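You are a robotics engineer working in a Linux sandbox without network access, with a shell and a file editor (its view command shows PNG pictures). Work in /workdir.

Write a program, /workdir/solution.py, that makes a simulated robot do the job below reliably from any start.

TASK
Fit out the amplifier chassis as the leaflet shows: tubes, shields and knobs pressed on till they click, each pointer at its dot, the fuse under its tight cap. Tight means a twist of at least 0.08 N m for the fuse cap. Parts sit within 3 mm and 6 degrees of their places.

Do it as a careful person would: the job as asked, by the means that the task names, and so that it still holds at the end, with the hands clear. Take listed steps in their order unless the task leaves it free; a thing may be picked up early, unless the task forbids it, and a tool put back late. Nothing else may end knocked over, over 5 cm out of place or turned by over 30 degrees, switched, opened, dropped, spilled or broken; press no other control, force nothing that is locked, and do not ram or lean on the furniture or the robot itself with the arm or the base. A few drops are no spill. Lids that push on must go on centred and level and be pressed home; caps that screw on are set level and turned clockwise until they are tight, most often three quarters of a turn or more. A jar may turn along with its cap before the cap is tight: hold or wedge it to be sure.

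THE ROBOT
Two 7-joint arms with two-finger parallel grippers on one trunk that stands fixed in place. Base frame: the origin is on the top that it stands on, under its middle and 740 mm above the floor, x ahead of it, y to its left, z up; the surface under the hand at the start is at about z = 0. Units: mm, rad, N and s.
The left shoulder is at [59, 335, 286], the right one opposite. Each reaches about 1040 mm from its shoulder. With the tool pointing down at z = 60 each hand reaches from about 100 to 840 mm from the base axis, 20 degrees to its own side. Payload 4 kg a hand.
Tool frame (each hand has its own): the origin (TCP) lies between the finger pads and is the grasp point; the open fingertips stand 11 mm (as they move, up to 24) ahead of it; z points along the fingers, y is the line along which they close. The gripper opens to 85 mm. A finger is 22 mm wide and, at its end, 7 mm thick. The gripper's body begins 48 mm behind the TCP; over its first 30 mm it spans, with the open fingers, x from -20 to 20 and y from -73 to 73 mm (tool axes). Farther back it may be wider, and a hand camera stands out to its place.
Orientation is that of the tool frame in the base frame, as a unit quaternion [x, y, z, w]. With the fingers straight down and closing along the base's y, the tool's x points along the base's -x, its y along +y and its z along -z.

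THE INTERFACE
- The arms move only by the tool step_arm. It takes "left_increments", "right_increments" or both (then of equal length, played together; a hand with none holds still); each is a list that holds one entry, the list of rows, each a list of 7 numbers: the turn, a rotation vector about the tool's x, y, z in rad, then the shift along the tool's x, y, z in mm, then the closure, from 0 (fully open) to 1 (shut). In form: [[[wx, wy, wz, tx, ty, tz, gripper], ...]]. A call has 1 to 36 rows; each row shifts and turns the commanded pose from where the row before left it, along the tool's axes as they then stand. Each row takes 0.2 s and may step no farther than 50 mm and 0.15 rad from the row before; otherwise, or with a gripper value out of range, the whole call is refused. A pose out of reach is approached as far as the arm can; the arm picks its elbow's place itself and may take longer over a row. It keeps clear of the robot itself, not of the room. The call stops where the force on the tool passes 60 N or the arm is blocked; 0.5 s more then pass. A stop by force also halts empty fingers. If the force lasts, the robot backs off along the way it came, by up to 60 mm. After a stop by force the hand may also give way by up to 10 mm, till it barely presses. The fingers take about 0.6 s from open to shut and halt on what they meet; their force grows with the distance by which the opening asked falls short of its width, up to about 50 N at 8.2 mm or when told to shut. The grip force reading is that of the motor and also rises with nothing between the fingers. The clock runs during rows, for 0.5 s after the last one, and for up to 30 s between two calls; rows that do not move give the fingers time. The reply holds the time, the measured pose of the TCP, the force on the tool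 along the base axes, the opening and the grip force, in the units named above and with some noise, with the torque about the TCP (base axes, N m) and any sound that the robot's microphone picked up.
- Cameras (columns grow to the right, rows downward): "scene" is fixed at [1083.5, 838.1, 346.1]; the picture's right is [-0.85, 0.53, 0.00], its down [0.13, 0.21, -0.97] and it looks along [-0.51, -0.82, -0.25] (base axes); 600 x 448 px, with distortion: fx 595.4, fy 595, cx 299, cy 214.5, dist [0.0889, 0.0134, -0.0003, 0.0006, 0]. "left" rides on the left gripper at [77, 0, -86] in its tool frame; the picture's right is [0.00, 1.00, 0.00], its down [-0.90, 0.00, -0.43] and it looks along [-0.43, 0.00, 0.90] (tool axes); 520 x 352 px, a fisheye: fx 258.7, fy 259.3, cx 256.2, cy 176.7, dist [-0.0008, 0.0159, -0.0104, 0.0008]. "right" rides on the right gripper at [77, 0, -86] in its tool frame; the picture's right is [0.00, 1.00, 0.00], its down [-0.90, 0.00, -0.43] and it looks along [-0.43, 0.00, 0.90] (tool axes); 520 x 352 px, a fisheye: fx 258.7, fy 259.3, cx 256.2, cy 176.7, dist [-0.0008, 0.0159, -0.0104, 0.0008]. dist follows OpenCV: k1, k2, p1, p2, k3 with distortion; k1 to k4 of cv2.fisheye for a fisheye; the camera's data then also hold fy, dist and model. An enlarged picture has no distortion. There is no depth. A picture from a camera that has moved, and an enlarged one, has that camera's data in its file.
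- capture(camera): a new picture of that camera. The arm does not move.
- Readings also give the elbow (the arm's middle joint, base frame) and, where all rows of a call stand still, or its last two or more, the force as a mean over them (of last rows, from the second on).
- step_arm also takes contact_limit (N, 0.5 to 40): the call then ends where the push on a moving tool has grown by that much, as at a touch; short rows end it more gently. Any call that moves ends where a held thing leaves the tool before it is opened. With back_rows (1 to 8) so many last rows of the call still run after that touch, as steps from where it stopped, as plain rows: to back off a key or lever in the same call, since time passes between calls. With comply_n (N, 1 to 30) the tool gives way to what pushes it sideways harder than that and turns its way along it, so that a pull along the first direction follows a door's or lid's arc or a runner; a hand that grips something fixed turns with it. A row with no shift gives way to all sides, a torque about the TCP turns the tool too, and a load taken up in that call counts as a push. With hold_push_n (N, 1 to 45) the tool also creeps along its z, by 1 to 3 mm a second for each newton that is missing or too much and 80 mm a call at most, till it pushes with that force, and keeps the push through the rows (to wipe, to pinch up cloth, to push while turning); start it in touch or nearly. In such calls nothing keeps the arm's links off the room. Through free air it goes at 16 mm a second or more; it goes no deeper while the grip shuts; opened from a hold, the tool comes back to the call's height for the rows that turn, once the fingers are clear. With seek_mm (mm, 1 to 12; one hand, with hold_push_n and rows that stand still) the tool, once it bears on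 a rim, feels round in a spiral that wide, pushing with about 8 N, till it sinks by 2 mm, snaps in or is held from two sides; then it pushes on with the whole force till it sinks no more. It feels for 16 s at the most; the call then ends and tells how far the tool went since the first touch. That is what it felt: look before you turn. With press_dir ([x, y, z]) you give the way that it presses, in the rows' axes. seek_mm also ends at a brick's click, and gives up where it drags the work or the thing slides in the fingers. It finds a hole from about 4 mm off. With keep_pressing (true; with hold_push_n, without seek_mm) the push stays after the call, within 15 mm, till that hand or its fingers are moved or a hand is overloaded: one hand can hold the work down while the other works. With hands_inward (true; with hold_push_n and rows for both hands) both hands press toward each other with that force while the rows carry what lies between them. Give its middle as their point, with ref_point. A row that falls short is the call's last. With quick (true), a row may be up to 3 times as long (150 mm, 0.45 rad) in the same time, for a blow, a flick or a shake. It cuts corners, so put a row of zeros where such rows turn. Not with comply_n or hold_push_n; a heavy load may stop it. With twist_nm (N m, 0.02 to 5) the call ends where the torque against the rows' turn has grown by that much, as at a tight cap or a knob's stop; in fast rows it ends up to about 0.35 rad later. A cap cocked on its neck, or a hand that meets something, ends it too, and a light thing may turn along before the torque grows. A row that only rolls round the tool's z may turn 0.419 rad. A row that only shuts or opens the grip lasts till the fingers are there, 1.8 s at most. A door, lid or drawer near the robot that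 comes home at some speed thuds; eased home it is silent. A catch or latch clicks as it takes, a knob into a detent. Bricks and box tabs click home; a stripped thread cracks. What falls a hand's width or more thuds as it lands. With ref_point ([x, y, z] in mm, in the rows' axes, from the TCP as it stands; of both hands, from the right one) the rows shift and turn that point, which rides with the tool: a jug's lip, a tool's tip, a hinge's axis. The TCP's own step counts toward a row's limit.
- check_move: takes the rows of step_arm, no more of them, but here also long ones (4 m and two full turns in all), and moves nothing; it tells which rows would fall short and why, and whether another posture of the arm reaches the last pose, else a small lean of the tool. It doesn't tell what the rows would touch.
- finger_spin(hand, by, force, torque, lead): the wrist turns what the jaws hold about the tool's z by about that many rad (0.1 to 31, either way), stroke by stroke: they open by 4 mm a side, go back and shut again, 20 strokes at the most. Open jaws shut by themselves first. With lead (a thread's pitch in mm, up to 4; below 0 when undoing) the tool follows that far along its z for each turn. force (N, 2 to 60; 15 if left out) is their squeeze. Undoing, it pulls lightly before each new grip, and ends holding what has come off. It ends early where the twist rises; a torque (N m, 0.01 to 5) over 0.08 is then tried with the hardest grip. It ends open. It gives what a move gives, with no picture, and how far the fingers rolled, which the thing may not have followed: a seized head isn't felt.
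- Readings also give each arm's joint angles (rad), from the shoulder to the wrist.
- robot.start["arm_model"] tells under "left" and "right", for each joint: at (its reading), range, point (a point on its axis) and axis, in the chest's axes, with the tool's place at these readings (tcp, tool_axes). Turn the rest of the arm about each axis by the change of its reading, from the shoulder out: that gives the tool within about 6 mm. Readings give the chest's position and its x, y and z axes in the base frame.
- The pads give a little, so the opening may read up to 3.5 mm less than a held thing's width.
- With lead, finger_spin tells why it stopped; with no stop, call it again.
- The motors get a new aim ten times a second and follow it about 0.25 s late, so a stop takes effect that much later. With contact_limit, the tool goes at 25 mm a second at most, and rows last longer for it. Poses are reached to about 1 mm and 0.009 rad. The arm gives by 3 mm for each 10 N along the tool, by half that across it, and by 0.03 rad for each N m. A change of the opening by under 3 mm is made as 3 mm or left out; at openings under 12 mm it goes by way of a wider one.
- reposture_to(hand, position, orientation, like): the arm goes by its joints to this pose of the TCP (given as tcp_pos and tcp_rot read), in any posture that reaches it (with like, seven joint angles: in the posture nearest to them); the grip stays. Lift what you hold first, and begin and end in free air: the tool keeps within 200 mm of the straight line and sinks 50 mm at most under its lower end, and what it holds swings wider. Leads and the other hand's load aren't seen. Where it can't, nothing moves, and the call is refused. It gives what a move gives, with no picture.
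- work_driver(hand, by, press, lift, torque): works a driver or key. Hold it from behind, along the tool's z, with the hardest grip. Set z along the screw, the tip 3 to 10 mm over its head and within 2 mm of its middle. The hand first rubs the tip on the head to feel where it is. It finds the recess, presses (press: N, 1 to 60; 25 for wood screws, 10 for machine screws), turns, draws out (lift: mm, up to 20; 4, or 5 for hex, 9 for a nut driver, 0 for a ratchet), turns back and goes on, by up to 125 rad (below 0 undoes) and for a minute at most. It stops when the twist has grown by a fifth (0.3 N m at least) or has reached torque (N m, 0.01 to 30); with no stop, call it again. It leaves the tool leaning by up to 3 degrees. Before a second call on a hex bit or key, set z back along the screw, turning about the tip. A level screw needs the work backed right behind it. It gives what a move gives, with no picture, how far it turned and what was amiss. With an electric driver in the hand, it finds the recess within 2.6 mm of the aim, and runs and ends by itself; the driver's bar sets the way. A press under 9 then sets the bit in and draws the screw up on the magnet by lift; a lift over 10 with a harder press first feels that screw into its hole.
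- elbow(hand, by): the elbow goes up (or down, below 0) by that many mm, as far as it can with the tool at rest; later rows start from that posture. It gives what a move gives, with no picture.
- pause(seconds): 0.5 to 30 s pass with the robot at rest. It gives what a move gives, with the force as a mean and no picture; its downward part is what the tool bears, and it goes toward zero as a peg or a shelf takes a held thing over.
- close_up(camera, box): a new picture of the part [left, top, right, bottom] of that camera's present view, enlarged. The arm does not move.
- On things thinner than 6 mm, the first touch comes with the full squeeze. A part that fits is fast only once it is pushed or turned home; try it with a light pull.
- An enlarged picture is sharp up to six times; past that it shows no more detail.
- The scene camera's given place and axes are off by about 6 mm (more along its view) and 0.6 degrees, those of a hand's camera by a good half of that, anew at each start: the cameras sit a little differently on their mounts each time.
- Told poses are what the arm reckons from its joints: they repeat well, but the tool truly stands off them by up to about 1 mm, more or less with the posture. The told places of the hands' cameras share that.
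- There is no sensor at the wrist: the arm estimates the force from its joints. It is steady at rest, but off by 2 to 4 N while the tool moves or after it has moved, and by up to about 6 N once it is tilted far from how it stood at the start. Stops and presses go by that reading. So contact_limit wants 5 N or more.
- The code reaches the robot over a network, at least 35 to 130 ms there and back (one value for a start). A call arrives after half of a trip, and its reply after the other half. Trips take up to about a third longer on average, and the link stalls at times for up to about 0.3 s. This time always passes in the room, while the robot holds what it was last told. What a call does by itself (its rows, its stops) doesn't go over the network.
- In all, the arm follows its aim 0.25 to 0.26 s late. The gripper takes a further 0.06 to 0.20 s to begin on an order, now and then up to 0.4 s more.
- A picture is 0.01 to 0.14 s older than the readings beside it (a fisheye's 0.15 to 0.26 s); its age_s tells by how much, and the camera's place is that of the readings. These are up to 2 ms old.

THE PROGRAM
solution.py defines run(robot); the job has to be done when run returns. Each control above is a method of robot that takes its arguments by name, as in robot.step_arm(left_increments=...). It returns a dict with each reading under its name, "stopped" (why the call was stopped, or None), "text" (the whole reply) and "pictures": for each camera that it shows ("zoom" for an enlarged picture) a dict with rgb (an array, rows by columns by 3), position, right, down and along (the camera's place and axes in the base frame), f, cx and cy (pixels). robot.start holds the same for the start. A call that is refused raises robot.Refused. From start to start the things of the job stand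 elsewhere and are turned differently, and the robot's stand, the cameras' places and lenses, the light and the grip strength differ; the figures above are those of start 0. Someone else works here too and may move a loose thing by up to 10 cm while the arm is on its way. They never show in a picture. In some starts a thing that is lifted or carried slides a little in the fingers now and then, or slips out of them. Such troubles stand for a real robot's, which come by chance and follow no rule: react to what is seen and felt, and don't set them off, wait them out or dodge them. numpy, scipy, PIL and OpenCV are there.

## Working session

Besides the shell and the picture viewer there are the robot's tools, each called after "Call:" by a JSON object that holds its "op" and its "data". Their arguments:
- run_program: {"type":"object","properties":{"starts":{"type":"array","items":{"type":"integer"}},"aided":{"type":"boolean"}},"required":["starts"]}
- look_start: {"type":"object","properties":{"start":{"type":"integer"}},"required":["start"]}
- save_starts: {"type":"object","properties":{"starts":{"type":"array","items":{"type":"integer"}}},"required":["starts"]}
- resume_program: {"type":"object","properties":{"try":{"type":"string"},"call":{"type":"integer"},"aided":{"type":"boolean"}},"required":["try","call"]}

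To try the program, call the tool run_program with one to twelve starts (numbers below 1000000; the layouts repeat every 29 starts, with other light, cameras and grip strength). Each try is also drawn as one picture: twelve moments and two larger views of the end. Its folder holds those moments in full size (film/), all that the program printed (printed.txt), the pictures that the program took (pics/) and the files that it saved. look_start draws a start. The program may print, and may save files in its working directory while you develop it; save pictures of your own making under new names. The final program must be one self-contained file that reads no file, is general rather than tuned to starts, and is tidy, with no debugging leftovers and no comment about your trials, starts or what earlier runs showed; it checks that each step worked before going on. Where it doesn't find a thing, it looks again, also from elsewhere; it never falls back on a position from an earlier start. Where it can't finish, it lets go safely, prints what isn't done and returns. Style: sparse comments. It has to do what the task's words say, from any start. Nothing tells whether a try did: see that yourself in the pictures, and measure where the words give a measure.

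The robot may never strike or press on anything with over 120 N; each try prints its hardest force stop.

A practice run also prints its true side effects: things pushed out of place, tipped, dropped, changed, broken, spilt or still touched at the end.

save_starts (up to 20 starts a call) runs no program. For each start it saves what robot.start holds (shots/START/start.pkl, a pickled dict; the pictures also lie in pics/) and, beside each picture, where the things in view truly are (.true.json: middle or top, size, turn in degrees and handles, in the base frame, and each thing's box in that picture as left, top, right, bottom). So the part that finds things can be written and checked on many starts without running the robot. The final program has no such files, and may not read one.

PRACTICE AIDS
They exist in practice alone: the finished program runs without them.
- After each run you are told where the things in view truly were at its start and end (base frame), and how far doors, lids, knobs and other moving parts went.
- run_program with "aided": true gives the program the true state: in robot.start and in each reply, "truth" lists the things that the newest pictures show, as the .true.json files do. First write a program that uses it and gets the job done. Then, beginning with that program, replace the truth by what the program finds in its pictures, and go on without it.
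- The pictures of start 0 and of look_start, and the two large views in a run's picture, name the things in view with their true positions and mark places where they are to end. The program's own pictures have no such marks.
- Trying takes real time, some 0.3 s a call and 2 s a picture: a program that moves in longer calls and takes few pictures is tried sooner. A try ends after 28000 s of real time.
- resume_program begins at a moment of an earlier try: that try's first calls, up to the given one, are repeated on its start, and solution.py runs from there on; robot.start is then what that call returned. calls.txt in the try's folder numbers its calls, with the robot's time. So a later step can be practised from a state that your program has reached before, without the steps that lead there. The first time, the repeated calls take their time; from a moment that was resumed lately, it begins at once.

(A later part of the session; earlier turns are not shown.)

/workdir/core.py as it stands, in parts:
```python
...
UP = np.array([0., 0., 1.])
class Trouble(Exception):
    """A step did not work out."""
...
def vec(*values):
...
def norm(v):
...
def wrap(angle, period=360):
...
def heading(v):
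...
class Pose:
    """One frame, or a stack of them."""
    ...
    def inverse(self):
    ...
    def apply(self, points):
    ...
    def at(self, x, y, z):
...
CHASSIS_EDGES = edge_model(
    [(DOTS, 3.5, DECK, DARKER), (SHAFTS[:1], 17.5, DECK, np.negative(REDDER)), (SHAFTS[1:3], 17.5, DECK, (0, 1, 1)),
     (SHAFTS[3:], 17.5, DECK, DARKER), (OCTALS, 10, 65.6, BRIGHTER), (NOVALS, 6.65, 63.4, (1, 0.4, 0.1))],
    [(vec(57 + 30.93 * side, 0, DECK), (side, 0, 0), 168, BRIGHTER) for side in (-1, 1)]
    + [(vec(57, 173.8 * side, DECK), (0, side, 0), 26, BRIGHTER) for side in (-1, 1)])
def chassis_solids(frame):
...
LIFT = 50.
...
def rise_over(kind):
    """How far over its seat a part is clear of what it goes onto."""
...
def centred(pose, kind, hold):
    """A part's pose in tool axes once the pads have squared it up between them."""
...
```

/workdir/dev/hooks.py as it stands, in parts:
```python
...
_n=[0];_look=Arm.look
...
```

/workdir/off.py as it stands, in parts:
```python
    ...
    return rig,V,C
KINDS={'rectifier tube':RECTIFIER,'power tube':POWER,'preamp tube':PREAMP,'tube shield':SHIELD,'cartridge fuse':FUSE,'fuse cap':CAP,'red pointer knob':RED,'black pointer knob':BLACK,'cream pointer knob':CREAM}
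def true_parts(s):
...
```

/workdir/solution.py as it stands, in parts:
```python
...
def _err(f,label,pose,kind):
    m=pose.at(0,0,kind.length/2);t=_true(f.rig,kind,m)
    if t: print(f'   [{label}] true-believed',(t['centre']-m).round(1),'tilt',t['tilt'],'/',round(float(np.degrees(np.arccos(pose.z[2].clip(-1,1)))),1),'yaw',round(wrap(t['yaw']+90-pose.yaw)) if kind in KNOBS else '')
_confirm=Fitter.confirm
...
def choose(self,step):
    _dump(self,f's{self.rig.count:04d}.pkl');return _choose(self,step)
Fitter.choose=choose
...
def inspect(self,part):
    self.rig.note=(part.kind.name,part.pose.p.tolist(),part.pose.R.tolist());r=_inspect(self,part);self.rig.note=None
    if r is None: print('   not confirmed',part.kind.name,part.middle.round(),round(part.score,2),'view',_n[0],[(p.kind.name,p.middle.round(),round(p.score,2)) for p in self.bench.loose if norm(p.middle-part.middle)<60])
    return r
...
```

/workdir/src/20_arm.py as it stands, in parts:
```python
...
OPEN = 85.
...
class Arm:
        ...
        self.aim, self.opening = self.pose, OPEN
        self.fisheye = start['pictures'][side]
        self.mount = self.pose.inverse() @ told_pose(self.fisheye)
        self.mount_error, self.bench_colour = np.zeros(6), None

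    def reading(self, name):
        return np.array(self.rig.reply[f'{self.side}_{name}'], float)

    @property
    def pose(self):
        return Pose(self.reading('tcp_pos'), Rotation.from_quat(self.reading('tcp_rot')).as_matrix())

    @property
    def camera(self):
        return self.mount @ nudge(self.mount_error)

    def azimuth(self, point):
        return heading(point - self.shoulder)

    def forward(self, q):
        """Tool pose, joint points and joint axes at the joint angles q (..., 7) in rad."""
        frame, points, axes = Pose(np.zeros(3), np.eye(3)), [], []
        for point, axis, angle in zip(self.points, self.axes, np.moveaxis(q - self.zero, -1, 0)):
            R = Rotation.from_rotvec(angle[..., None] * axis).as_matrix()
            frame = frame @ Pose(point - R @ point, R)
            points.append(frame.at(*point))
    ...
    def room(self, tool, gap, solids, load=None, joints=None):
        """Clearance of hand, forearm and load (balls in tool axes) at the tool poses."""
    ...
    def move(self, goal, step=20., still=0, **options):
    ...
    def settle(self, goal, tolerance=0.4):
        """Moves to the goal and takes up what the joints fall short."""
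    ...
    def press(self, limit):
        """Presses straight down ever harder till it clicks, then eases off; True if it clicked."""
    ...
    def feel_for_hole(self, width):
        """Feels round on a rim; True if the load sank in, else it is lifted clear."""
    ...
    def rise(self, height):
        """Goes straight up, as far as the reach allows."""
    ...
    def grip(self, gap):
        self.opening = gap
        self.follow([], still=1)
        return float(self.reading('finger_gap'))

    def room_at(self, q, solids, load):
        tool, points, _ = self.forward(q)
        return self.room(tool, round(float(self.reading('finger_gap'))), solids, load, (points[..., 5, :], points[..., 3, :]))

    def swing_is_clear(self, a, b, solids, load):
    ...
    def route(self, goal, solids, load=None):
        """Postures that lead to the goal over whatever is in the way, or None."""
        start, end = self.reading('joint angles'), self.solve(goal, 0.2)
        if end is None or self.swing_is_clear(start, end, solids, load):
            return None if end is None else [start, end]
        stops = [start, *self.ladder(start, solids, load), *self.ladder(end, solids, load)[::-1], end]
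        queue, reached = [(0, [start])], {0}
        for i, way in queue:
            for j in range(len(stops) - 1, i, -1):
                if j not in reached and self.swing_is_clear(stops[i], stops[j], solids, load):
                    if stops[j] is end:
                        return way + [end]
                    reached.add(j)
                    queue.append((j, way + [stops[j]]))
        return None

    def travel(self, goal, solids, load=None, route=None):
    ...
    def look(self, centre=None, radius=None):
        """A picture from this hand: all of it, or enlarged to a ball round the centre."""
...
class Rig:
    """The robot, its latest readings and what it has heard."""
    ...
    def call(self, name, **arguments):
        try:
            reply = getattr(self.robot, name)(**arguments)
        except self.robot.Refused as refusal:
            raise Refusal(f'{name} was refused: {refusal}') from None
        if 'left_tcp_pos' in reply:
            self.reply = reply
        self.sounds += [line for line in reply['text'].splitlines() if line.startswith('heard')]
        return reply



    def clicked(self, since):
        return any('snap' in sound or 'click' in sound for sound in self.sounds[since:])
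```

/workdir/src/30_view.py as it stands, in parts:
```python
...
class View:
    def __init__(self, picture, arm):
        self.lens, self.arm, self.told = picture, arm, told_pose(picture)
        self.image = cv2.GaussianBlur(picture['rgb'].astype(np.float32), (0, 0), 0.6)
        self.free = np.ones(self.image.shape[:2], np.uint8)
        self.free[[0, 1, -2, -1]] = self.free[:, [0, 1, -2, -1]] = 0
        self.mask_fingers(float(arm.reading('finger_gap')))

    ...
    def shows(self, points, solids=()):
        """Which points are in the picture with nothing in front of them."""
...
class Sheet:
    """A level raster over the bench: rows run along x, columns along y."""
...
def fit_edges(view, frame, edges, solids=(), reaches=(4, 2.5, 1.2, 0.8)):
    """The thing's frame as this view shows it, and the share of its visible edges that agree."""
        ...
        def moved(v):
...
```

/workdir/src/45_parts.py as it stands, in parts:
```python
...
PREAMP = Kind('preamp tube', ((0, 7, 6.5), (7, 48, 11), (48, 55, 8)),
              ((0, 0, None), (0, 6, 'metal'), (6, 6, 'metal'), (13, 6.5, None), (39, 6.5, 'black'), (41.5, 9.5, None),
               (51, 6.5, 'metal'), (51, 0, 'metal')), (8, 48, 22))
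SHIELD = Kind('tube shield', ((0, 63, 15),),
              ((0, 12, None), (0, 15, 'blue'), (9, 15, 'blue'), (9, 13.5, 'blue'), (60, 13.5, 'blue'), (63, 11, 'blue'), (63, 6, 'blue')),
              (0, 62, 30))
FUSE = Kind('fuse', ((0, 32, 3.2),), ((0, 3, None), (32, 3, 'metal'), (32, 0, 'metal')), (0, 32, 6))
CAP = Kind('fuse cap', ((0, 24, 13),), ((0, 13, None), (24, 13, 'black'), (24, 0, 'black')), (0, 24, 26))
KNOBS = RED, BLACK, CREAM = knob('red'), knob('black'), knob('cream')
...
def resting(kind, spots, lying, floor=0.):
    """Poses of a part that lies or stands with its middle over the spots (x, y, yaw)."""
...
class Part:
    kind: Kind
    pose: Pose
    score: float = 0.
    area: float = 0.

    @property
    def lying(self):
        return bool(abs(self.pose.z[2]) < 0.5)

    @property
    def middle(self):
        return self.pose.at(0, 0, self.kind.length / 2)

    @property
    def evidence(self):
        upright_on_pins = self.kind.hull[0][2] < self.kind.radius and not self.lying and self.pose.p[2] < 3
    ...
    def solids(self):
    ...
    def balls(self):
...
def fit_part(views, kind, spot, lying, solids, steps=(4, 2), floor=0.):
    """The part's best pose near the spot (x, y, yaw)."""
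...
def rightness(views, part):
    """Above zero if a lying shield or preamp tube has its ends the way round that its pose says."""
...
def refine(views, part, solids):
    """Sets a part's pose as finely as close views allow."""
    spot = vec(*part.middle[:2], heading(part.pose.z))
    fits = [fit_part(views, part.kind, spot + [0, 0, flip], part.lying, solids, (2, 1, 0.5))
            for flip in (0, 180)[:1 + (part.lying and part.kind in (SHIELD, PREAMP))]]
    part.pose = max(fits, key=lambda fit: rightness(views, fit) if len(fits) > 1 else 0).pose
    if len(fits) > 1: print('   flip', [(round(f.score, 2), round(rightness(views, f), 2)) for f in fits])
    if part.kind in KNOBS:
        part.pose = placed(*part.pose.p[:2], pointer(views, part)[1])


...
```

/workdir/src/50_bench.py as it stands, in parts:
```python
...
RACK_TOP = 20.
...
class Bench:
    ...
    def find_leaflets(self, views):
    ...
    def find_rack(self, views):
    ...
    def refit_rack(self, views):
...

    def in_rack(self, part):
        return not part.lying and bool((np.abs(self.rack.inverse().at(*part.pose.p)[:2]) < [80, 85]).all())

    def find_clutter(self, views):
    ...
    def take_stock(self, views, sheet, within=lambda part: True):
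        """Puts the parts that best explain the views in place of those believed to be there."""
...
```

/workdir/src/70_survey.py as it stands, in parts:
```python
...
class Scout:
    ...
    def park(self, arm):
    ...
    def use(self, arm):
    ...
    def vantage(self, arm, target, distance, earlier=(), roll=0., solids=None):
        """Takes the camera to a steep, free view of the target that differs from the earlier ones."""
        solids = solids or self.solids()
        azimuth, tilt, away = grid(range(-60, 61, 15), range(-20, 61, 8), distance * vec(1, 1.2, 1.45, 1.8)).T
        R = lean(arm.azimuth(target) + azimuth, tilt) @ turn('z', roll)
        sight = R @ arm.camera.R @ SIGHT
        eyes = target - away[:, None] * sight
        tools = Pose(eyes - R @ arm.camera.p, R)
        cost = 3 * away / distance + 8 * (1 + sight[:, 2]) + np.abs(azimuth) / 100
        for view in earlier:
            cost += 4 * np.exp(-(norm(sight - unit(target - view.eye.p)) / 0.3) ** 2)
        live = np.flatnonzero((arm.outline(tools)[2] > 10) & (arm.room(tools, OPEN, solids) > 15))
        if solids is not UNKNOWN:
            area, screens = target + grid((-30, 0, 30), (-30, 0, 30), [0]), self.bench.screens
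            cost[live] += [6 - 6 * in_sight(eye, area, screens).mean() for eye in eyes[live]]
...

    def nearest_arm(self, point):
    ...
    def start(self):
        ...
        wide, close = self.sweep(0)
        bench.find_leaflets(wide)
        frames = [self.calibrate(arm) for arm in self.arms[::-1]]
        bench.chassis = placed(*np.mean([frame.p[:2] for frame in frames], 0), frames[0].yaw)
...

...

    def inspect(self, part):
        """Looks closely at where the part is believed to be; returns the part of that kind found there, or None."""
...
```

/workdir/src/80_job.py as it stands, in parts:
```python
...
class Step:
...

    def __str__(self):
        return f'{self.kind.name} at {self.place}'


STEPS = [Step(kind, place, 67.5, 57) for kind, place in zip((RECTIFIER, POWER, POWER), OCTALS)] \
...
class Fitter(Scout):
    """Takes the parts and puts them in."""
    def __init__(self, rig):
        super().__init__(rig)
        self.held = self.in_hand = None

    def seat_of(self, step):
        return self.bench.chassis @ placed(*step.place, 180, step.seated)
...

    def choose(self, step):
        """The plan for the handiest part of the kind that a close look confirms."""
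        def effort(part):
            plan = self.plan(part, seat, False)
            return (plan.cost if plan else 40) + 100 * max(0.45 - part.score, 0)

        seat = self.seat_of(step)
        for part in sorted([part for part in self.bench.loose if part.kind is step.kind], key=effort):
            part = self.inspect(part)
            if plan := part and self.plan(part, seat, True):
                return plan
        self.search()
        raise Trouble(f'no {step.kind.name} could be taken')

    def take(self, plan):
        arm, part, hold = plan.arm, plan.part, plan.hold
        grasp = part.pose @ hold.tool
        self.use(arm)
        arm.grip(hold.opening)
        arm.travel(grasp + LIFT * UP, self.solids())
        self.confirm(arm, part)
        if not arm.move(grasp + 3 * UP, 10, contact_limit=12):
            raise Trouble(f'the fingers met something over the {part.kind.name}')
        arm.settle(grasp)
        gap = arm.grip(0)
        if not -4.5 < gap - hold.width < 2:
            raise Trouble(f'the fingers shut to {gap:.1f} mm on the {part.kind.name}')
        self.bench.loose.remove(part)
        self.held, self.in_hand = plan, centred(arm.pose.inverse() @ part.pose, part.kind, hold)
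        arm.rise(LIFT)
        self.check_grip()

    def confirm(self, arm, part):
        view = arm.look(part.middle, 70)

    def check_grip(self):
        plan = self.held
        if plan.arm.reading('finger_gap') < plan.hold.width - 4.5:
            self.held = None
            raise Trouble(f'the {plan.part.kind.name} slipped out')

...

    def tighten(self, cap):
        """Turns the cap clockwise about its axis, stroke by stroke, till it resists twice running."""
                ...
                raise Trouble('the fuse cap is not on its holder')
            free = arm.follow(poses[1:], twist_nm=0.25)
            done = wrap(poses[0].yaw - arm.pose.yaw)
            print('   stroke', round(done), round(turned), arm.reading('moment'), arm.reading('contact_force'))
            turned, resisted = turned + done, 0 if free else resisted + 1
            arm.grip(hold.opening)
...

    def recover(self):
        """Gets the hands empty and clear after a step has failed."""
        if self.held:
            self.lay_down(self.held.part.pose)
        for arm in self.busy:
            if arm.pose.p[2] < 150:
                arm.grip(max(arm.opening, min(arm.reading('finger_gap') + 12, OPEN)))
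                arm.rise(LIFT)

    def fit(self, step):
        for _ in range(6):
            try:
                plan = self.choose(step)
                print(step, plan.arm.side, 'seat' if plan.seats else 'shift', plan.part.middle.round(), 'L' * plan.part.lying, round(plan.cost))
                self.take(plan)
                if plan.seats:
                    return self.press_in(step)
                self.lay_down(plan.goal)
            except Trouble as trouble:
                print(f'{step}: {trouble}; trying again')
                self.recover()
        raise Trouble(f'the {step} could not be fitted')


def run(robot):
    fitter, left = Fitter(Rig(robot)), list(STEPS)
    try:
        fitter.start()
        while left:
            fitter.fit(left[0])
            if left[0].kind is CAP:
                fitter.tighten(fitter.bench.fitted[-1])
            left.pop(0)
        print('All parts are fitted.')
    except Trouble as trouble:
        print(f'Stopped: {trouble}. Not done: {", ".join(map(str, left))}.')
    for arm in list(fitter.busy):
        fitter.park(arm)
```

```bash
cd /workdir && python3 - <<'E'
import re
def sub(f,a,b,n=1):
    s=open(f).read();assert a in s,(f,a);open(f,'w').write(s.replace(a,b) if n==0 else s.replace(a,b,n))
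A='src/20_arm.py'
sub(A,'''        return reply



    def clicked''','''        return reply

    def clicked''')
sub(A,'''    @property
    def camera(self):''','''    @property
    def gap(self):
        return float(self.reading('finger_gap'))

    @property
    def camera(self):''')
sub(A,"return float(self.reading('finger_gap'))\n\n    def room_at","return self.gap\n\n    def room_at")
sub(A,"round(float(self.reading('finger_gap')))","round(self.gap)",0)
sub(A,'''        if end is None or self.swing_is_clear(start, end, solids, load):
            return None if end is None else [start, end]
''','''        if end is None or self.room_at(end, solids, load) < -1:
            return None
        if self.swing_is_clear(start, end, solids, load):
            return [start, end]
''')
sub('src/30_view.py',"float(arm.reading('finger_gap'))","arm.gap")
P='src/45_parts.py'
sub(P,'''    area: float = 0.

    @property
    def lying''','''    area: float = 0.
    ends_known: bool = False

    @property
    def lying''')
sub(P,'''    @property
    def evidence(self):''','''    @property
    def spot(self):
        return vec(*self.middle[:2], heading(self.pose.z))

    @property
    def floor(self):
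        return self.middle[2] - (self.kind.radius if self.lying else self.kind.length / 2)

    @property
    def evidence(self):''')
sub(P,'''    spot = vec(*part.middle[:2], heading(part.pose.z))
    fits = [fit_part(views, part.kind, spot + [0, 0, flip], part.lying, solids, (2, 1, 0.5))
            for flip in (0, 180)[:1 + (part.lying and part.kind in (SHIELD, PREAMP))]]
    part.pose = max(fits, key=lambda fit: rightness(views, fit) if len(fits) > 1 else 0).pose
    if len(fits) > 1: print('   flip', [(round(f.score, 2), round(rightness(views, f), 2)) for f in fits])
''','''    fits = [fit_part(views, part.kind, part.spot + [0, 0, flip], part.lying, solids, (2, 1, 0.5), part.floor)
            for flip in (0, 180)[:1 + (part.lying and part.kind in (SHIELD, PREAMP) and not part.ends_known)]]
    part.pose = max(fits, key=lambda fit: rightness(views, fit) + 20 * fit.score if len(fits) > 1 else 0).pose
''')
S='src/70_survey.py'
sub(S,"(arm.room(tools, OPEN, solids) > 15))","(arm.room(tools, round(arm.gap), solids) > 15))")
sub(S,'''        bench.find_leaflets(wide)
        bench.find_rack(close)''','''        bench.find_leaflets(wide)
        bench.find_rack(close)''')
s=open(S).read()
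s=s[:s.index('    def inspect(self, part):')]+'''    def examine(self, centre, radius, distance, count):
        """Takes stock round a point from several sides; returns the views."""
        arm, views, bench = self.nearest_arm(centre), [], self.bench
        for _ in range(count):
            self.vantage(arm, centre, distance, views)
            views.append(arm.look(centre, radius + 65))
        if bench.over_rack(centre):
            bench.refit_rack(views)
        sheet = Sheet(*(centre[:2, None] + (radius + 32) * vec(-1, 1)), 4)
        bench.take_stock(views, sheet, lambda part: norm((part.middle - centre)[:2]) < radius)
        return views

    def look_round(self, point):
        self.examine(vec(*point[:2], 10), 135, 330, 3)

    def inspect(self, part):
        """Looks closely at where the part is believed to be; returns the part of that kind found there, or None."""
        bench, views = self.bench, self.examine(part.middle, 40, 230, 2)
        near = [other for other in bench.loose if other.kind is part.kind and norm(other.middle - part.middle) < 42]
        found = min(near, key=lambda other: norm(other.middle - part.middle), default=None)
        if found and not bench.in_rack(found):
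            if part.ends_known and found.lying and abs(along := found.pose.z @ part.pose.z) > 0.8:
                found.pose, found.ends_known = found.pose if along > 0 else found.reversed, True
            refine(views, found, bench.screens)
        return found
'''
open(S,'w').write(s)
sub(P,'''    @property
    def evidence(self):''','''    @property
    def reversed(self):
        return resting(self.kind, self.spot[None] + [0, 0, 180], True, self.floor)[0]

    @property
    def evidence(self):''')
B='src/50_bench.py'
sub(B,'''    def in_rack(self, part):
        return not part.lying and bool((np.abs(self.rack.inverse().at(*part.pose.p)[:2]) < [80, 85]).all())
''','''    def over_rack(self, point):
        return bool((np.abs(self.rack.inverse().at(*point)[:2]) < [80, 85]).all())

    def in_rack(self, part):
        return self.over_rack(part.middle) and part.floor < RACK_TOP - 3 and not part.lying
''')
J='src/80_job.py'
s=open(J).read()
s=s.replace('''    def __str__(self):
        return f'{self.kind.name} at {self.place}'
''','''    @property
    def inside(self):
        """Below this height the foot is past the rim."""
        return self.touch - 2.5 if self.clicks else (self.touch + self.seated) / 2
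''')
a=s.index('    def choose(self, step):');b=s.index('    def tighten(self, cap):')
s=s[:a]+'''    def choose(self, step):
        """The plan for the handiest part of the kind that a close look confirms."""
        def effort(part):
            plan = self.plan(part, seat, False)
            return (plan.cost if plan else 40) + 100 * max(0.45 - part.score, 0)

        seat = self.seat_of(step)
        for part in sorted([part for part in self.bench.loose if part.kind is step.kind], key=effort):
            found = self.inspect(part)
            if not found and part.score > 0.45:
                self.look_round(part.middle)
                raise Trouble(f'a {step.kind.name} is not where it was')
            if plan := found and self.plan(found, seat, True):
                return plan
        self.search()
        raise Trouble(f'no {step.kind.name} could be taken')

    def take(self, plan):
        arm, part, hold = plan.arm, plan.part, plan.hold
        grasp = part.pose @ hold.tool
        self.use(arm)
        arm.grip(hold.opening)
        arm.travel(grasp + LIFT * UP, self.solids())
        self.confirm(arm, part)
        if not arm.move(grasp + 3 * UP, 10, contact_limit=12):
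            raise Trouble(f'the fingers met something over the {part.kind.name}')
        arm.settle(grasp)
        if not hold.width - 4.5 < arm.grip(0) < hold.opening - 5:
            raise Trouble(f'the fingers shut to {arm.gap:.1f} mm on the {part.kind.name}')
        self.bench.loose.remove(part)
        self.held, self.in_hand = plan, centred(arm.pose.inverse() @ part.pose, part.kind, hold)
        arm.rise(LIFT)
        self.check_grip()

    def confirm(self, arm, part):
        """Makes sure that the part under the hand has not been moved."""
        view = arm.look(part.middle, 70)
        if view.shows(part.balls[0], self.bench.screens).mean() > 0.6:
            seen = fit_part([view], part.kind, part.spot, part.lying, self.bench.screens, (3,), part.floor)
            if seen.score < 0.2 or norm(seen.middle - part.middle) > 7:
                raise Trouble(f'the {part.kind.name} has been moved')

    def gripping(self):
        return self.held.arm.gap > self.held.hold.width - 4.5

    def check_grip(self):
        if not self.gripping():
            raise Trouble(f'the {self.held.part.kind.name} slipped out')

    def load(self):
        """The held part where it is believed to be."""
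        return replace(self.held.part, pose=self.held.arm.pose @ self.in_hand)

    def carry(self, goal, height):
        """Brings the held part that high over the goal."""
        arm = self.held.arm
        arm.travel(goal @ self.in_hand.inverse() + height * UP, self.solids(), Part(self.held.part.kind, self.in_hand).balls)
        self.check_grip()

    def let_go(self, pose, parts):
        plan, self.held = self.held, None
        plan.arm.move(Pose(plan.arm.pose.p, plan.arm.aim.R), still=1)
        plan.arm.grip(plan.hold.opening)
        parts.append(replace(plan.part, pose=pose, score=1.))
        top = pose.p[2] + (2 * plan.part.kind.radius if parts[-1].lying else plan.part.kind.length)
        plan.arm.rise(max(top + 45 - plan.arm.pose.p[2], LIFT))

    def lay_down(self, goal):
        arm, part = self.held.arm, replace(self.held.part, pose=goal)
        self.carry(goal, LIFT)
        if self.bench.in_rack(part):
            self.enter(goal, RACK_TOP, RACK_TOP - 3)
        else:
            arm.move(goal @ self.in_hand.inverse() + 10 * UP, 12)
            arm.move(arm.aim - 13 * UP, 2.5, still=1, contact_limit=7)
        self.check_grip()
        self.let_go(goal, self.bench.loose)

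    def enter(self, goal, touch, inside):
        """Gets the foot of the held part past a rim at the height touch, down to the height inside."""
        arm = self.held.arm
        for width in (5, 7, 10):
            if arm.move(goal @ self.in_hand.inverse() + (touch - goal.p[2] + 4) * UP, 10, contact_limit=10):
                arm.settle(arm.aim)
                arm.move(arm.aim - (self.load().pose.p[2] - goal.p[2] + 2) * UP, 2.5, still=1, contact_limit=7)
            self.check_grip()
            if self.load().pose.p[2] < inside or arm.feel_for_hole(width):
                return True
        return False

    def check_chassis(self, arm, seat):
        """Makes sure that the chassis under the hand has not been moved."""
        bench, view = self.bench, arm.look(seat.p, 130)
        hiding = chassis_solids(bench.chassis)[1:5] + [solid for part in bench.fitted + [self.load()] for solid in part.solids]
        if view.shows(bench.chassis.apply(CHASSIS_EDGES[0]) + UP, hiding).sum() > 80:
            frame, share = fit_edges(view, bench.chassis, CHASSIS_EDGES, hiding)
            if share < 0.5 or norm(frame.p - bench.chassis.p) > 2.5:
                raise Trouble('the chassis has been moved')

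    def press_in(self, step):
        arm, seat, part = self.held.arm, self.held.goal, self.held.part
        self.carry(seat, rise_over(step.kind))
        self.check_chassis(arm, seat)
        heard = len(self.rig.sounds)
        for _ in range(2):
            if not self.enter(seat, step.touch, step.inside):
                if part.lying and part.kind in (SHIELD, PREAMP):
                    part.ends_known = self.wrong_way = True
                break
            if step.clicks and not self.rig.clicked(heard):
                arm.press(46)
            self.check_grip()
            if self.rig.clicked(heard) if step.clicks else self.load().pose.p[2] < step.inside:
                return self.let_go(seat, self.bench.fitted)
        arm.rise(rise_over(step.kind))
        raise Trouble(f'the {step.kind.name} would not go in')

'''+s[b:]
a=s.index('    def recover(self):')
s=s[:a]+'''    def recover(self):
        """Gets the hands empty and clear after a step has failed, and looks for what has been dropped."""
        if self.held and self.gripping():
            self.lay_down(self.held.part.pose)
            if self.wrong_way:
                self.bench.loose[-1].pose = self.bench.loose[-1].reversed
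        dropped, self.held, self.wrong_way = self.held and self.load(), None, False
        for arm in self.busy:
            if arm.opening == 0:
                arm.grip(float(np.clip(arm.gap + 10, 30, OPEN)))
            if arm.pose.p[2] < 150:
                arm.rise(LIFT)
        if dropped:
            self.look_round(dropped.middle)

    def fit(self, step):
        """Fits a part of the step's kind, by way of a handier place if need be."""
        failed = False
        for _ in range(12):
            try:
                if failed:
                    self.recover()
                failed, plan = False, self.choose(step)
                self.take(plan)
                if plan.seats:
                    return self.press_in(step)
                self.lay_down(plan.goal)
            except Trouble as trouble:
                print(f'Trying again: {trouble}.')
                failed = True
        raise Trouble(f'the {step.kind.name} could not be fitted')


def run(robot):
    fitter, left = Fitter(Rig(robot)), list(STEPS)
    try:
        fitter.start()
        while left:
            fitter.fit(left[0])
            if left[0].kind is CAP:
                fitter.tighten(fitter.bench.fitted[-1])
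            left.pop(0)
        print('All parts are fitted.')
    except Trouble as trouble:
        print(f'Stopped: {trouble}. Not done: {", ".join(step.kind.name for step in left)}.')
    for arm in list(fitter.busy):
        fitter.park(arm)
'''
s=s.replace("        self.held = self.in_hand = None\n","        self.held = self.in_hand = None\n        self.wrong_way = False\n")
s=s.replace("            print('   stroke', round(done), round(turned), arm.reading('moment'), arm.reading('contact_force'))\n","")
open(J,'w').write(s)
E
cat > dev/log.py <<'E'
import builtins as _b,time as _time
def print(*a,**k):
    if 'file' in k: return _b.print(*a,**k)
    with open('log.txt','a') as f: _b.print(*a,file=f)
    if str(a[0]).startswith(('Trying','Stopped','All')): _b.print(str(a[0])[:110])
def _true(rig,kind,near):
    names={'fuse':'cartridge fuse'};n=names.get(kind.name,kind.name.replace(' knob',' pointer knob'))
    L=[t for t in rig.last_truth or [] if t['name']==n]
    return min(L,key=lambda t:norm(vec(*t['centre'])-near),default=None)
def _err(f,label,pose,kind):
    m=pose.at(0,0,kind.length/2);t=_true(f.rig,kind,m)
    if t:
        e=t['centre']-m;tl=np.degrees(np.arccos(pose.z[2].clip(-1,1)));yw=round(wrap(t['yaw']+90-pose.yaw)) if kind in KNOBS else 0
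        print(f'   [{label}]',kind.name,e.round(1),'tilt',t['tilt'],'/',round(float(tl),1),'yaw',yw,'!!' if norm(e)>3.2 or abs(t['tilt']-tl)>3 or abs(yw)>4 else '')
def _note(self,p): self.rig.note=(p.kind.name,p.pose.p.tolist(),p.pose.R.tolist())
_confirm=Fitter.confirm
def confirm(self,arm,part):
    _note(self,part);_err(self,'pick',part.pose,part.kind);_confirm(self,arm,part);self.rig.note=None
Fitter.confirm=confirm
_take=Fitter.take
def take(self,plan):
    print(' ',self.rig.count,plan.part.kind.name,plan.arm.side,'seat' if plan.seats else f'shift to {plan.goal.p[:2].round()}',plan.part.middle.round(),'L'*plan.part.lying,'cost',round(plan.cost),'score',round(plan.part.score,2));return _take(self,plan)
Fitter.take=take
_carry=Fitter.carry
def carry(self,goal,h):
    _carry(self,goal,h);p=self.load();_err(self,'held',p.pose,p.kind);_note(self,p)
Fitter.carry=carry
_let=Fitter.let_go
def let_go(self,pose,parts):
    print('   release off',(self.load().pose.p-pose.p).round(1));return _let(self,pose,parts)
Fitter.let_go=let_go
_feel=Arm.feel_for_hole
def feel(self,w):
    z=self.pose.p[2];r=_feel(self,w);print('   SEEK',self.rig.count,w,r);return r
Arm.feel_for_hole=feel
_follow=Arm.follow
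def follow(self,poses,still=0,**o):
    y=self.pose.yaw;r=_follow(self,poses,still,**o)
    if 'twist_nm' in o: print('   stroke',round(wrap(y-self.pose.yaw)),r,self.reading('moment'),[(t['centre'][2],t['yaw']) for t in self.rig.last_truth or [] if t['name']=='fuse cap'])
    return r
Arm.follow=follow
_recover=Fitter.recover
def recover(self):
    p=self.held and not self.gripping() and self.load()
    if p: print('   DROP',self.rig.count,p.kind.name,'from',self.held.part.middle.round(),'at',p.middle.round(),'seats',self.held.seats)
    _recover(self)
    if p: print('   dropped now',[(t['centre'],t['tilt']) for t in [_true(self.rig,p.kind,p.middle*[1,1,0])] if t])
Fitter.recover=recover
_fit=Fitter.fit
def fit(self,step):
    self.rig.note=None;print(f'== {step.kind.name} call {self.rig.count} cpu {_time.process_time():.0f}');return _fit(self,step)
Fitter.fit=fit
def _dump(self,name):
    b=self.bench;P=lambda p:(p.p,p.R)
    _pk.dump(dict(chassis=P(b.chassis),rack=P(b.rack),leaflets=[P(f) for f in b.leaflets],away=b.clutter[0].away.astype('f4'),origin=b.sheet.origin,top=b.top,bare=b.bare,stand=b.stand,
        loose=[(p.kind.name,P(p.pose),p.score,p.area) for p in b.loose],fitted=[(p.kind.name,P(p.pose),1,0) for p in b.fitted],
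        arms=[(a.side,a.mount_error,a.bench_colour,P(a.mount)) for a in self.arms],call=self.rig.count,n=_n[0]),open(name,'wb'))
_choose=Fitter.choose
def choose(self,step):
    _dump(self,f's{self.rig.count:04d}.pkl');return _choose(self,step)
Fitter.choose=choose
_inspect=Fitter.inspect
def inspect(self,part):
    _note(self,part);r=_inspect(self,part);self.rig.note=None
    if r is None: print('   not confirmed',part.kind.name,part.middle.round(),round(part.score,2),'view',_n[0],[(p.kind.name,p.middle.round(),round(p.score,2)) for p in self.bench.loose if norm(p.middle-part.middle)<60])
    return r
Fitter.inspect=inspect
_search=Fitter.search
def search(self):
    print('   SEARCH',self.rig.count,_n[0]);_search(self)
Fitter.search=search
E
cat > ev.py <<'E'
"""short event list of runs"""
import sys,glob,re
for d in sys.argv[1:]:
    L=open(d+'/log.txt').read().splitlines();print('#',d,len([l for l in L if l.startswith('==')]),'steps; shifts',len([l for l in L if 'shift to' in l]),'seeks',len([l for l in L if 'SEEK' in l]),'refused',len([l for l in L if 'REFUSED' in l]),'strokes',sum(int(l.split()[1]) for l in L if 'stroke' in l),[l for l in L if l.startswith('==')][-1:])
    for l in L:
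        if re.search(r'!!|DROP|dropped|SEARCH|not conf|Trying|Stopped|SEEK.*False|stopped \(|heard',l) and 'twist' not in l: print('   ',l.strip()[:170])
E
python3 build.py hooks log && python3 -c "import solution"
```

```text
(no output)
```

Call:
{"op": "run_program", "data": {"starts": [0,1,2,3,4,5], "aided": true}}

```text
start 0: the program ran to its end; ended at 1458 s after 856 calls; force stops 0; side effects: none; picture: runs/028_start0/film.png
truly, at the start (base frame, mm): amplifier chassis middle [650.0, 20.0, 58.0], turned 90.0 degrees; cartridge fuse middle [780.0, -250.0, 22.0], turned 94.0 degrees; rectifier tube middle [676.0, -287.0, 48.0], turned 94.0 degrees; power tube middle [598.0, -337.0, 16.0], turned 10.0 degrees; power tube middle [528.0, -212.0, 16.0], turned -38.0 degrees; preamp tube middle [634.0, -436.0, 11.0], turned -4.0 degrees; preamp tube middle [740.0, -282.0, 41.0], turned 94.0 degrees; preamp tube middle [737.0, -224.0, 41.0], turned 94.0 degrees; tube shield middle [598.0, 308.0, 15.0], turned 10.0 degrees; tube shield middle [480.0, 364.0, 15.0], turned 76.0 degrees; tube shield middle [619.0, 379.0, 15.0], turned 113.0 degrees; fuse cap middle [749.0, 384.0, 12.0], turned 29.0 degrees; red pointer knob middle [671.0, 302.0, 9.0], turned 108.0 degrees; black pointer knob middle [725.0, 329.0, 9.0], turned 171.0 degrees; black pointer knob middle [517.0, 433.0, 9.0], turned 12.0 degrees; cream pointer knob middle [658.0, 241.0, 9.0], turned -25.0 degrees
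truly, at the end (base frame, mm): amplifier chassis middle [650.0, 20.0, 58.0], turned 90.0 degrees; rectifier tube middle [594.0, -40.0, 95.0], turned 150.0 degrees; power tube middle [594.0, 20.0, 101.0], turned 143.0 degrees; power tube middle [594.0, 80.0, 101.0], turned 80.0 degrees; preamp tube middle [652.0, 110.0, 86.0], turned -103.0 degrees; preamp tube middle [652.0, 50.0, 86.0], turned 120.0 degrees; preamp tube middle [652.0, -10.0, 86.0], turned 110.0 degrees; tube shield middle [652.0, 110.0, 89.0], turned 104.0 degrees; tube shield middle [652.0, -10.0, 89.0], turned 55.0 degrees; tube shield middle [652.0, 50.0, 89.0], turned 57.0 degrees; fuse cap middle [662.0, -105.0, 81.0], turned -20.0 degrees; red pointer knob middle [708.0, -70.0, 67.0], turned 90.0 degrees; black pointer knob middle [708.0, -10.0, 67.0], turned 90.0 degrees; black pointer knob middle [708.0, 50.0, 67.0], turned 88.0 degrees; cream pointer knob middle [708.0, 110.0, 67.0], turned 90.0 degrees; pickup leaflet middle [424.0, -480.0, 133.0], turned -90.0 degrees
Trying again: the power tube slipped out.
Trying again: the arm was held up on its way.
All parts are fitted.

start 1: the program ran to its end; ended at 1328 s after 784 calls; force stops 0; side effects: none; picture: runs/028_start1/film.png
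truly, at the start (base frame, mm): amplifier chassis middle [634.0, 459.0, 58.0], turned 90.0 degrees; cartridge fuse middle [737.0, 203.0, 22.0], turned 96.0 degrees; rectifier tube middle [634.0, 163.0, 48.0], turned 96.0 degrees; power tube middle [502.0, 68.0, 16.0], turned -156.0 degrees; power tube middle [628.0, 220.0, 54.0], turned 96.0 degrees; preamp tube middle [619.0, 21.0, 11.0], turned -158.0 degrees; preamp tube middle [699.0, 170.0, 41.0], turned 96.0 degrees; preamp tube middle [693.0, 227.0, 41.0], turned 96.0 degrees; tube shield middle [556.0, 687.0, 15.0], turned -124.0 degrees; tube shield middle [527.0, 779.0, 15.0], turned 15.0 degrees; tube shield middle [349.0, 778.0, 15.0], turned -7.0 degrees; fuse cap middle [733.0, 760.0, 12.0], turned -108.0 degrees; red pointer knob middle [663.0, 771.0, 9.0], turned 106.0 degrees; black pointer knob middle [750.0, 694.0, 9.0], turned 127.0 degrees; black pointer knob middle [535.0, 850.0, 9.0], turned 156.0 degrees; cream pointer knob middle [670.0, 685.0, 9.0], turned -31.0 degrees
truly, at the end (base frame, mm): amplifier chassis middle [634.0, 459.0, 58.0], turned 90.0 degrees; rectifier tube middle [578.0, 399.0, 95.0], turned -150.0 degrees; power tube middle [579.0, 519.0, 101.0], turned 80.0 degrees; power tube middle [578.0, 459.0, 101.0], turned 129.0 degrees; preamp tube middle [637.0, 549.0, 86.0], turned -104.0 degrees; preamp tube middle [637.0, 489.0, 86.0], turned 110.0 degrees; preamp tube middle [636.0, 429.0, 86.0], turned 129.0 degrees; tube shield middle [637.0, 549.0, 89.0], turned -80.0 degrees; tube shield middle [637.0, 489.0, 89.0], turned 36.0 degrees; tube shield middle [636.0, 429.0, 89.0], turned -49.0 degrees; fuse cap middle [646.0, 334.0, 81.0], turned -158.0 degrees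; red pointer knob middle [692.0, 369.0, 67.0], turned 90.0 degrees; black pointer knob middle [693.0, 489.0, 67.0], turned 88.0 degrees; black pointer knob middle [692.0, 429.0, 67.0], turned 88.0 degrees; cream pointer knob middle [693.0, 549.0, 67.0], turned 90.0 degrees; amplifier leaflet middle [406.0, 496.0, 133.0], turned 92.0 degrees
Trying again: the tube shield slipped out.
All parts are fitted.

start 2: the program ran to its end; ended at 1436 s after 808 calls; force stops 0; side effects: none; picture: runs/028_start2/film.png
truly, at the start (base frame, mm): amplifier chassis middle [670.0, 44.0, 58.0], turned 101.0 degrees; rectifier tube middle [640.0, -258.0, 48.0], turned 82.0 degrees; power tube middle [552.0, -398.0, 16.0], turned 167.0 degrees; power tube middle [558.0, -263.0, 16.0], turned 21.0 degrees; preamp tube middle [645.0, -428.0, 11.0], turned 106.0 degrees; preamp tube middle [705.0, -267.0, 41.0], turned 82.0 degrees; preamp tube middle [713.0, -209.0, 41.0], turned 82.0 degrees; tube shield middle [598.0, 289.0, 15.0], turned -14.0 degrees; tube shield middle [496.0, 363.0, 15.0], turned -94.0 degrees; tube shield middle [582.0, 404.0, 15.0], turned -17.0 degrees; fuse cap middle [804.0, 390.0, 12.0], turned -57.0 degrees; red pointer knob middle [586.0, 346.0, 9.0], turned 28.0 degrees; black pointer knob middle [770.0, 275.0, 9.0], turned -149.0 degrees; black pointer knob middle [719.0, 394.0, 9.0], turned 174.0 degrees; cream pointer knob middle [686.0, 275.0, 9.0], turned 73.0 degrees; amplifier leaflet middle [416.0, 60.0, 133.0], turned 92.0 degrees
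truly, at the end (base frame, mm): amplifier chassis middle [670.0, 44.0, 58.0], turned 101.0 degrees; rectifier tube middle [627.0, -26.0, 95.0], turned 152.0 degrees; power tube middle [603.0, 92.0, 101.0], turned 83.0 degrees; power tube middle [615.0, 33.0, 101.0], turned 80.0 degrees; preamp tube middle [654.0, 133.0, 86.0], turned 42.0 degrees; preamp tube middle [677.0, 15.0, 86.0], turned 71.0 degrees; preamp tube middle [666.0, 74.0, 86.0], turned 78.0 degrees; tube shield middle [654.0, 133.0, 89.0], turned 145.0 degrees; tube shield middle [677.0, 15.0, 89.0], turned 70.0 degrees; tube shield middle [666.0, 74.0, 89.0], turned 81.0 degrees; fuse cap middle [706.0, -76.0, 81.0], turned -73.0 degrees; red pointer knob middle [744.0, -33.0, 67.0], turned 104.0 degrees; black pointer knob middle [720.0, 85.0, 67.0], turned 102.0 degrees; black pointer knob middle [732.0, 26.0, 67.0], turned 102.0 degrees; cream pointer knob middle [709.0, 144.0, 67.0], turned 98.0 degrees; pickup leaflet middle [424.0, -480.0, 133.0], turned -90.0 degrees
All parts are fitted.

start 3: the program ran to its end; ended at 1108 s after 574 calls; force stops 0; side effects: none; picture: runs/028_start3/film.png
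truly, at the start (base frame, mm): amplifier chassis middle [575.0, 520.0, 58.0], turned 83.0 degrees; cartridge fuse middle [672.0, 244.0, 22.0], turned 90.0 degrees; rectifier tube middle [565.0, 215.0, 48.0], turned 90.0 degrees; power tube middle [510.0, 83.0, 16.0], turned -154.0 degrees; power tube middle [460.0, 262.0, 16.0], turned -74.0 degrees; preamp tube middle [602.0, 90.0, 11.0], turned -74.0 degrees; preamp tube middle [630.0, 215.0, 41.0], turned 90.0 degrees; preamp tube middle [630.0, 273.0, 41.0], turned 90.0 degrees; tube shield middle [650.0, 772.0, 32.0], turned 64.0 degrees; tube shield middle [408.0, 829.0, 15.0], turned -14.0 degrees; tube shield middle [498.0, 823.0, 15.0], turned 33.0 degrees; fuse cap middle [745.0, 834.0, 12.0], turned -33.0 degrees; red pointer knob middle [563.0, 850.0, 9.0], turned -33.0 degrees; black pointer knob middle [733.0, 695.0, 9.0], turned 27.0 degrees; black pointer knob middle [745.0, 893.0, 9.0], turned -171.0 degrees; cream pointer knob middle [570.0, 757.0, 9.0], turned 157.0 degrees
truly, at the end (base frame, mm): amplifier chassis middle [575.0, 520.0, 58.0], turned 83.0 degrees; cartridge fuse middle [672.0, 244.0, 22.0], turned 90.0 degrees; rectifier tube middle [513.0, 467.0, 95.0], turned 163.0 degrees; power tube middle [527.0, 586.0, 101.0], turned 94.0 degrees; power tube middle [520.0, 527.0, 101.0], turned 104.0 degrees; preamp tube middle [729.0, 369.0, 11.0], turned 170.0 degrees; preamp tube middle [581.0, 550.0, 86.0], turned 103.0 degrees; preamp tube middle [574.0, 490.0, 86.0], turned 94.0 degrees; tube shield middle [650.0, 772.0, 32.0], turned 64.0 degrees; tube shield middle [408.0, 829.0, 15.0], turned -14.0 degrees; tube shield middle [498.0, 823.0, 15.0], turned 33.0 degrees;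 fuse cap middle [745.0, 834.0, 12.0], turned -33.0 degrees; red pointer knob middle [563.0, 850.0, 9.0], turned -33.0 degrees; black pointer knob middle [733.0, 695.0, 9.0], turned 27.0 degrees; black pointer knob middle [745.0, 893.0, 9.0], turned -171.0 degrees; cream pointer knob middle [570.0, 757.0, 9.0], turned 157.0 degrees
Trying again: the preamp tube would not go in.
Stopped: the preamp tube could not be fitted. Not done: preamp tube, tube shield, tube shield, tube shield, fu

start 4: the program ran to its end; ended at 1312 s after 893 calls; force stops 0; side effects: none; picture: runs/028_start4/film.png
truly, at the start (base frame, mm): amplifier chassis middle [700.0, 70.0, 58.0], turned 90.0 degrees; cartridge fuse middle [772.0, -206.0, 22.0], turned 90.0 degrees; rectifier tube middle [665.0, -235.0, 48.0], turned 90.0 degrees; power tube middle [669.0, -369.0, 16.0], turned -13.0 degrees; power tube middle [608.0, -169.0, 16.0], turned 18.0 degrees; preamp tube middle [730.0, -293.0, 41.0], turned 90.0 degrees; preamp tube middle [730.0, -235.0, 41.0], turned 90.0 degrees; preamp tube middle [703.0, -138.0, 11.0], turned 93.0 degrees; tube shield middle [749.0, 295.0, 15.0], turned -62.0 degrees; tube shield middle [572.0, 348.0, 32.0], turned 98.0 degrees; tube shield middle [530.0, 451.0, 32.0], turned 55.0 degrees; fuse cap middle [819.0, 324.0, 12.0], turned 71.0 degrees; red pointer knob middle [695.0, 379.0, 9.0], turned 114.0 degrees; black pointer knob middle [830.0, 274.0, 9.0], turned 82.0 degrees; black pointer knob middle [753.0, 370.0, 9.0], turned -163.0 degrees; cream pointer knob middle [647.0, 295.0, 9.0], turned -117.0 degrees
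truly, at the end (base frame, mm): amplifier chassis middle [700.0, 70.0, 58.0], turned 90.0 degrees; cartridge fuse middle [772.0, -206.0, 22.0], turned 90.0 degrees; rectifier tube middle [644.0, 10.0, 95.0], turned 120.0 degrees; power tube middle [644.0, 70.0, 101.0], turned -77.0 degrees; power tube middle [397.0, 314.0, 16.0], turned -9.0 degrees; preamp tube middle [730.0, -293.0, 41.0], turned 90.0 degrees; preamp tube middle [730.0, -235.0, 41.0], turned 90.0 degrees; preamp tube middle [703.0, -138.0, 11.0], turned 93.0 degrees; tube shield middle [749.0, 295.0, 15.0], turned -62.0 degrees; tube shield middle [572.0, 348.0, 32.0], turned 98.0 degrees; tube shield middle [530.0, 451.0, 32.0], turned 55.0 degrees; fuse cap middle [819.0, 324.0, 12.0], turned 71.0 degrees; red pointer knob middle [695.0, 379.0, 9.0], turned 114.0 degrees; black pointer knob middle [830.0, 274.0, 9.0], turned 82.0 degrees; black pointer knob middle [753.0, 370.0, 9.0], turned -163.0 degrees; cream pointer knob middle [647.0, 295.0, 9.0], turned -117.0 degrees
Trying again: no free way for the arm.
Trying again: a power tube is not where it was.
Trying again: no free way for the arm.
Trying again: no free way for the arm.
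Trying again: no free way for the arm.
Trying again: no free way for the arm.
Trying again: no power tube could be taken.
Trying again: no power tube could be taken.
Trying again: no power tube could be taken.
Trying again: no power tube could be taken.
Trying again: no power tube could be taken.
Trying again: no power tube could be taken.
Trying again: no power tube could be taken.
Trying again: no power tube could be taken.
Trying again: no power tube could be taken.
Trying again: no power tube could be taken.
Trying again: no power tube could be taken.
Trying again: no power tube could be taken.
Stopped: the power tube could not be fitted. Not done: power tube, preamp tube, preamp tube, preamp tube, tube

start 5: the program ran to its end; ended at 1526 s after 898 calls; force stops 0; side effects: none; picture: runs/028_start5/film.png
truly, at the start (base frame, mm): amplifier chassis middle [650.0, 20.0, 58.0], turned 90.0 degrees; cartridge fuse middle [722.0, -256.0, 22.0], turned 90.0 degrees; rectifier tube middle [615.0, -285.0, 48.0], turned 90.0 degrees; power tube middle [656.0, -431.0, 16.0], turned -93.0 degrees; power tube middle [558.0, -230.0, 16.0], turned -20.0 degrees; preamp tube middle [710.0, -408.0, 11.0], turned 103.0 degrees; preamp tube middle [680.0, -285.0, 41.0], turned 90.0 degrees; preamp tube middle [695.0, -184.0, 11.0], turned 77.0 degrees; tube shield middle [561.0, 261.0, 15.0], turned -93.0 degrees; tube shield middle [712.0, 278.0, 32.0], turned 112.0 degrees; tube shield middle [425.0, 329.0, 15.0], turned 25.0 degrees; fuse cap middle [725.0, 410.0, 12.0], turned -163.0 degrees; red pointer knob middle [718.0, 340.0, 9.0], turned -177.0 degrees; black pointer knob middle [767.0, 281.0, 9.0], turned 15.0 degrees; black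 pointer knob middle [530.0, 385.0, 9.0], turned 14.0 degrees; cream pointer knob middle [637.0, 275.0, 9.0], turned 30.0 degrees
truly, at the end (base frame, mm): amplifier chassis middle [650.0, 20.0, 58.0], turned 90.0 degrees; cartridge fuse middle [662.0, -105.0, 71.0], turned 110.0 degrees; rectifier tube middle [594.0, -40.0, 95.0], turned 150.0 degrees; power tube middle [594.0, 20.0, 101.0], turned 138.0 degrees; power tube middle [594.0, 80.0, 101.0], turned 71.0 degrees; preamp tube middle [652.0, 110.0, 86.0], turned -37.0 degrees; tube shield middle [652.0, 50.0, 89.0], turned 84.0 degrees; tube shield middle [652.0, -10.0, 89.0], turned 82.0 degrees; tube shield middle [652.0, 110.0, 89.0], turned 66.0 degrees; fuse cap middle [662.0, -105.0, 81.0], turned 142.0 degrees; red pointer knob middle [708.0, -70.0, 67.0], turned 91.0 degrees; black pointer knob middle [708.0, 50.0, 67.0], turned 87.0 degrees; black pointer knob middle [708.0, -10.0, 67.0], turned 94.0 degrees; cream pointer knob middle [708.0, 110.0, 67.0], turned 92.0 degrees; pickup leaflet middle [424.0, -480.0, 133.0], turned -90.0 degrees; pickup cover middle [255.0, -565.0, 8.0], turned -93.0 degrees
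Trying again: the power tube has been moved.
Trying again: the arm was held up on its way.
Trying again: no tube shield could be taken.
All parts are fitted.
```

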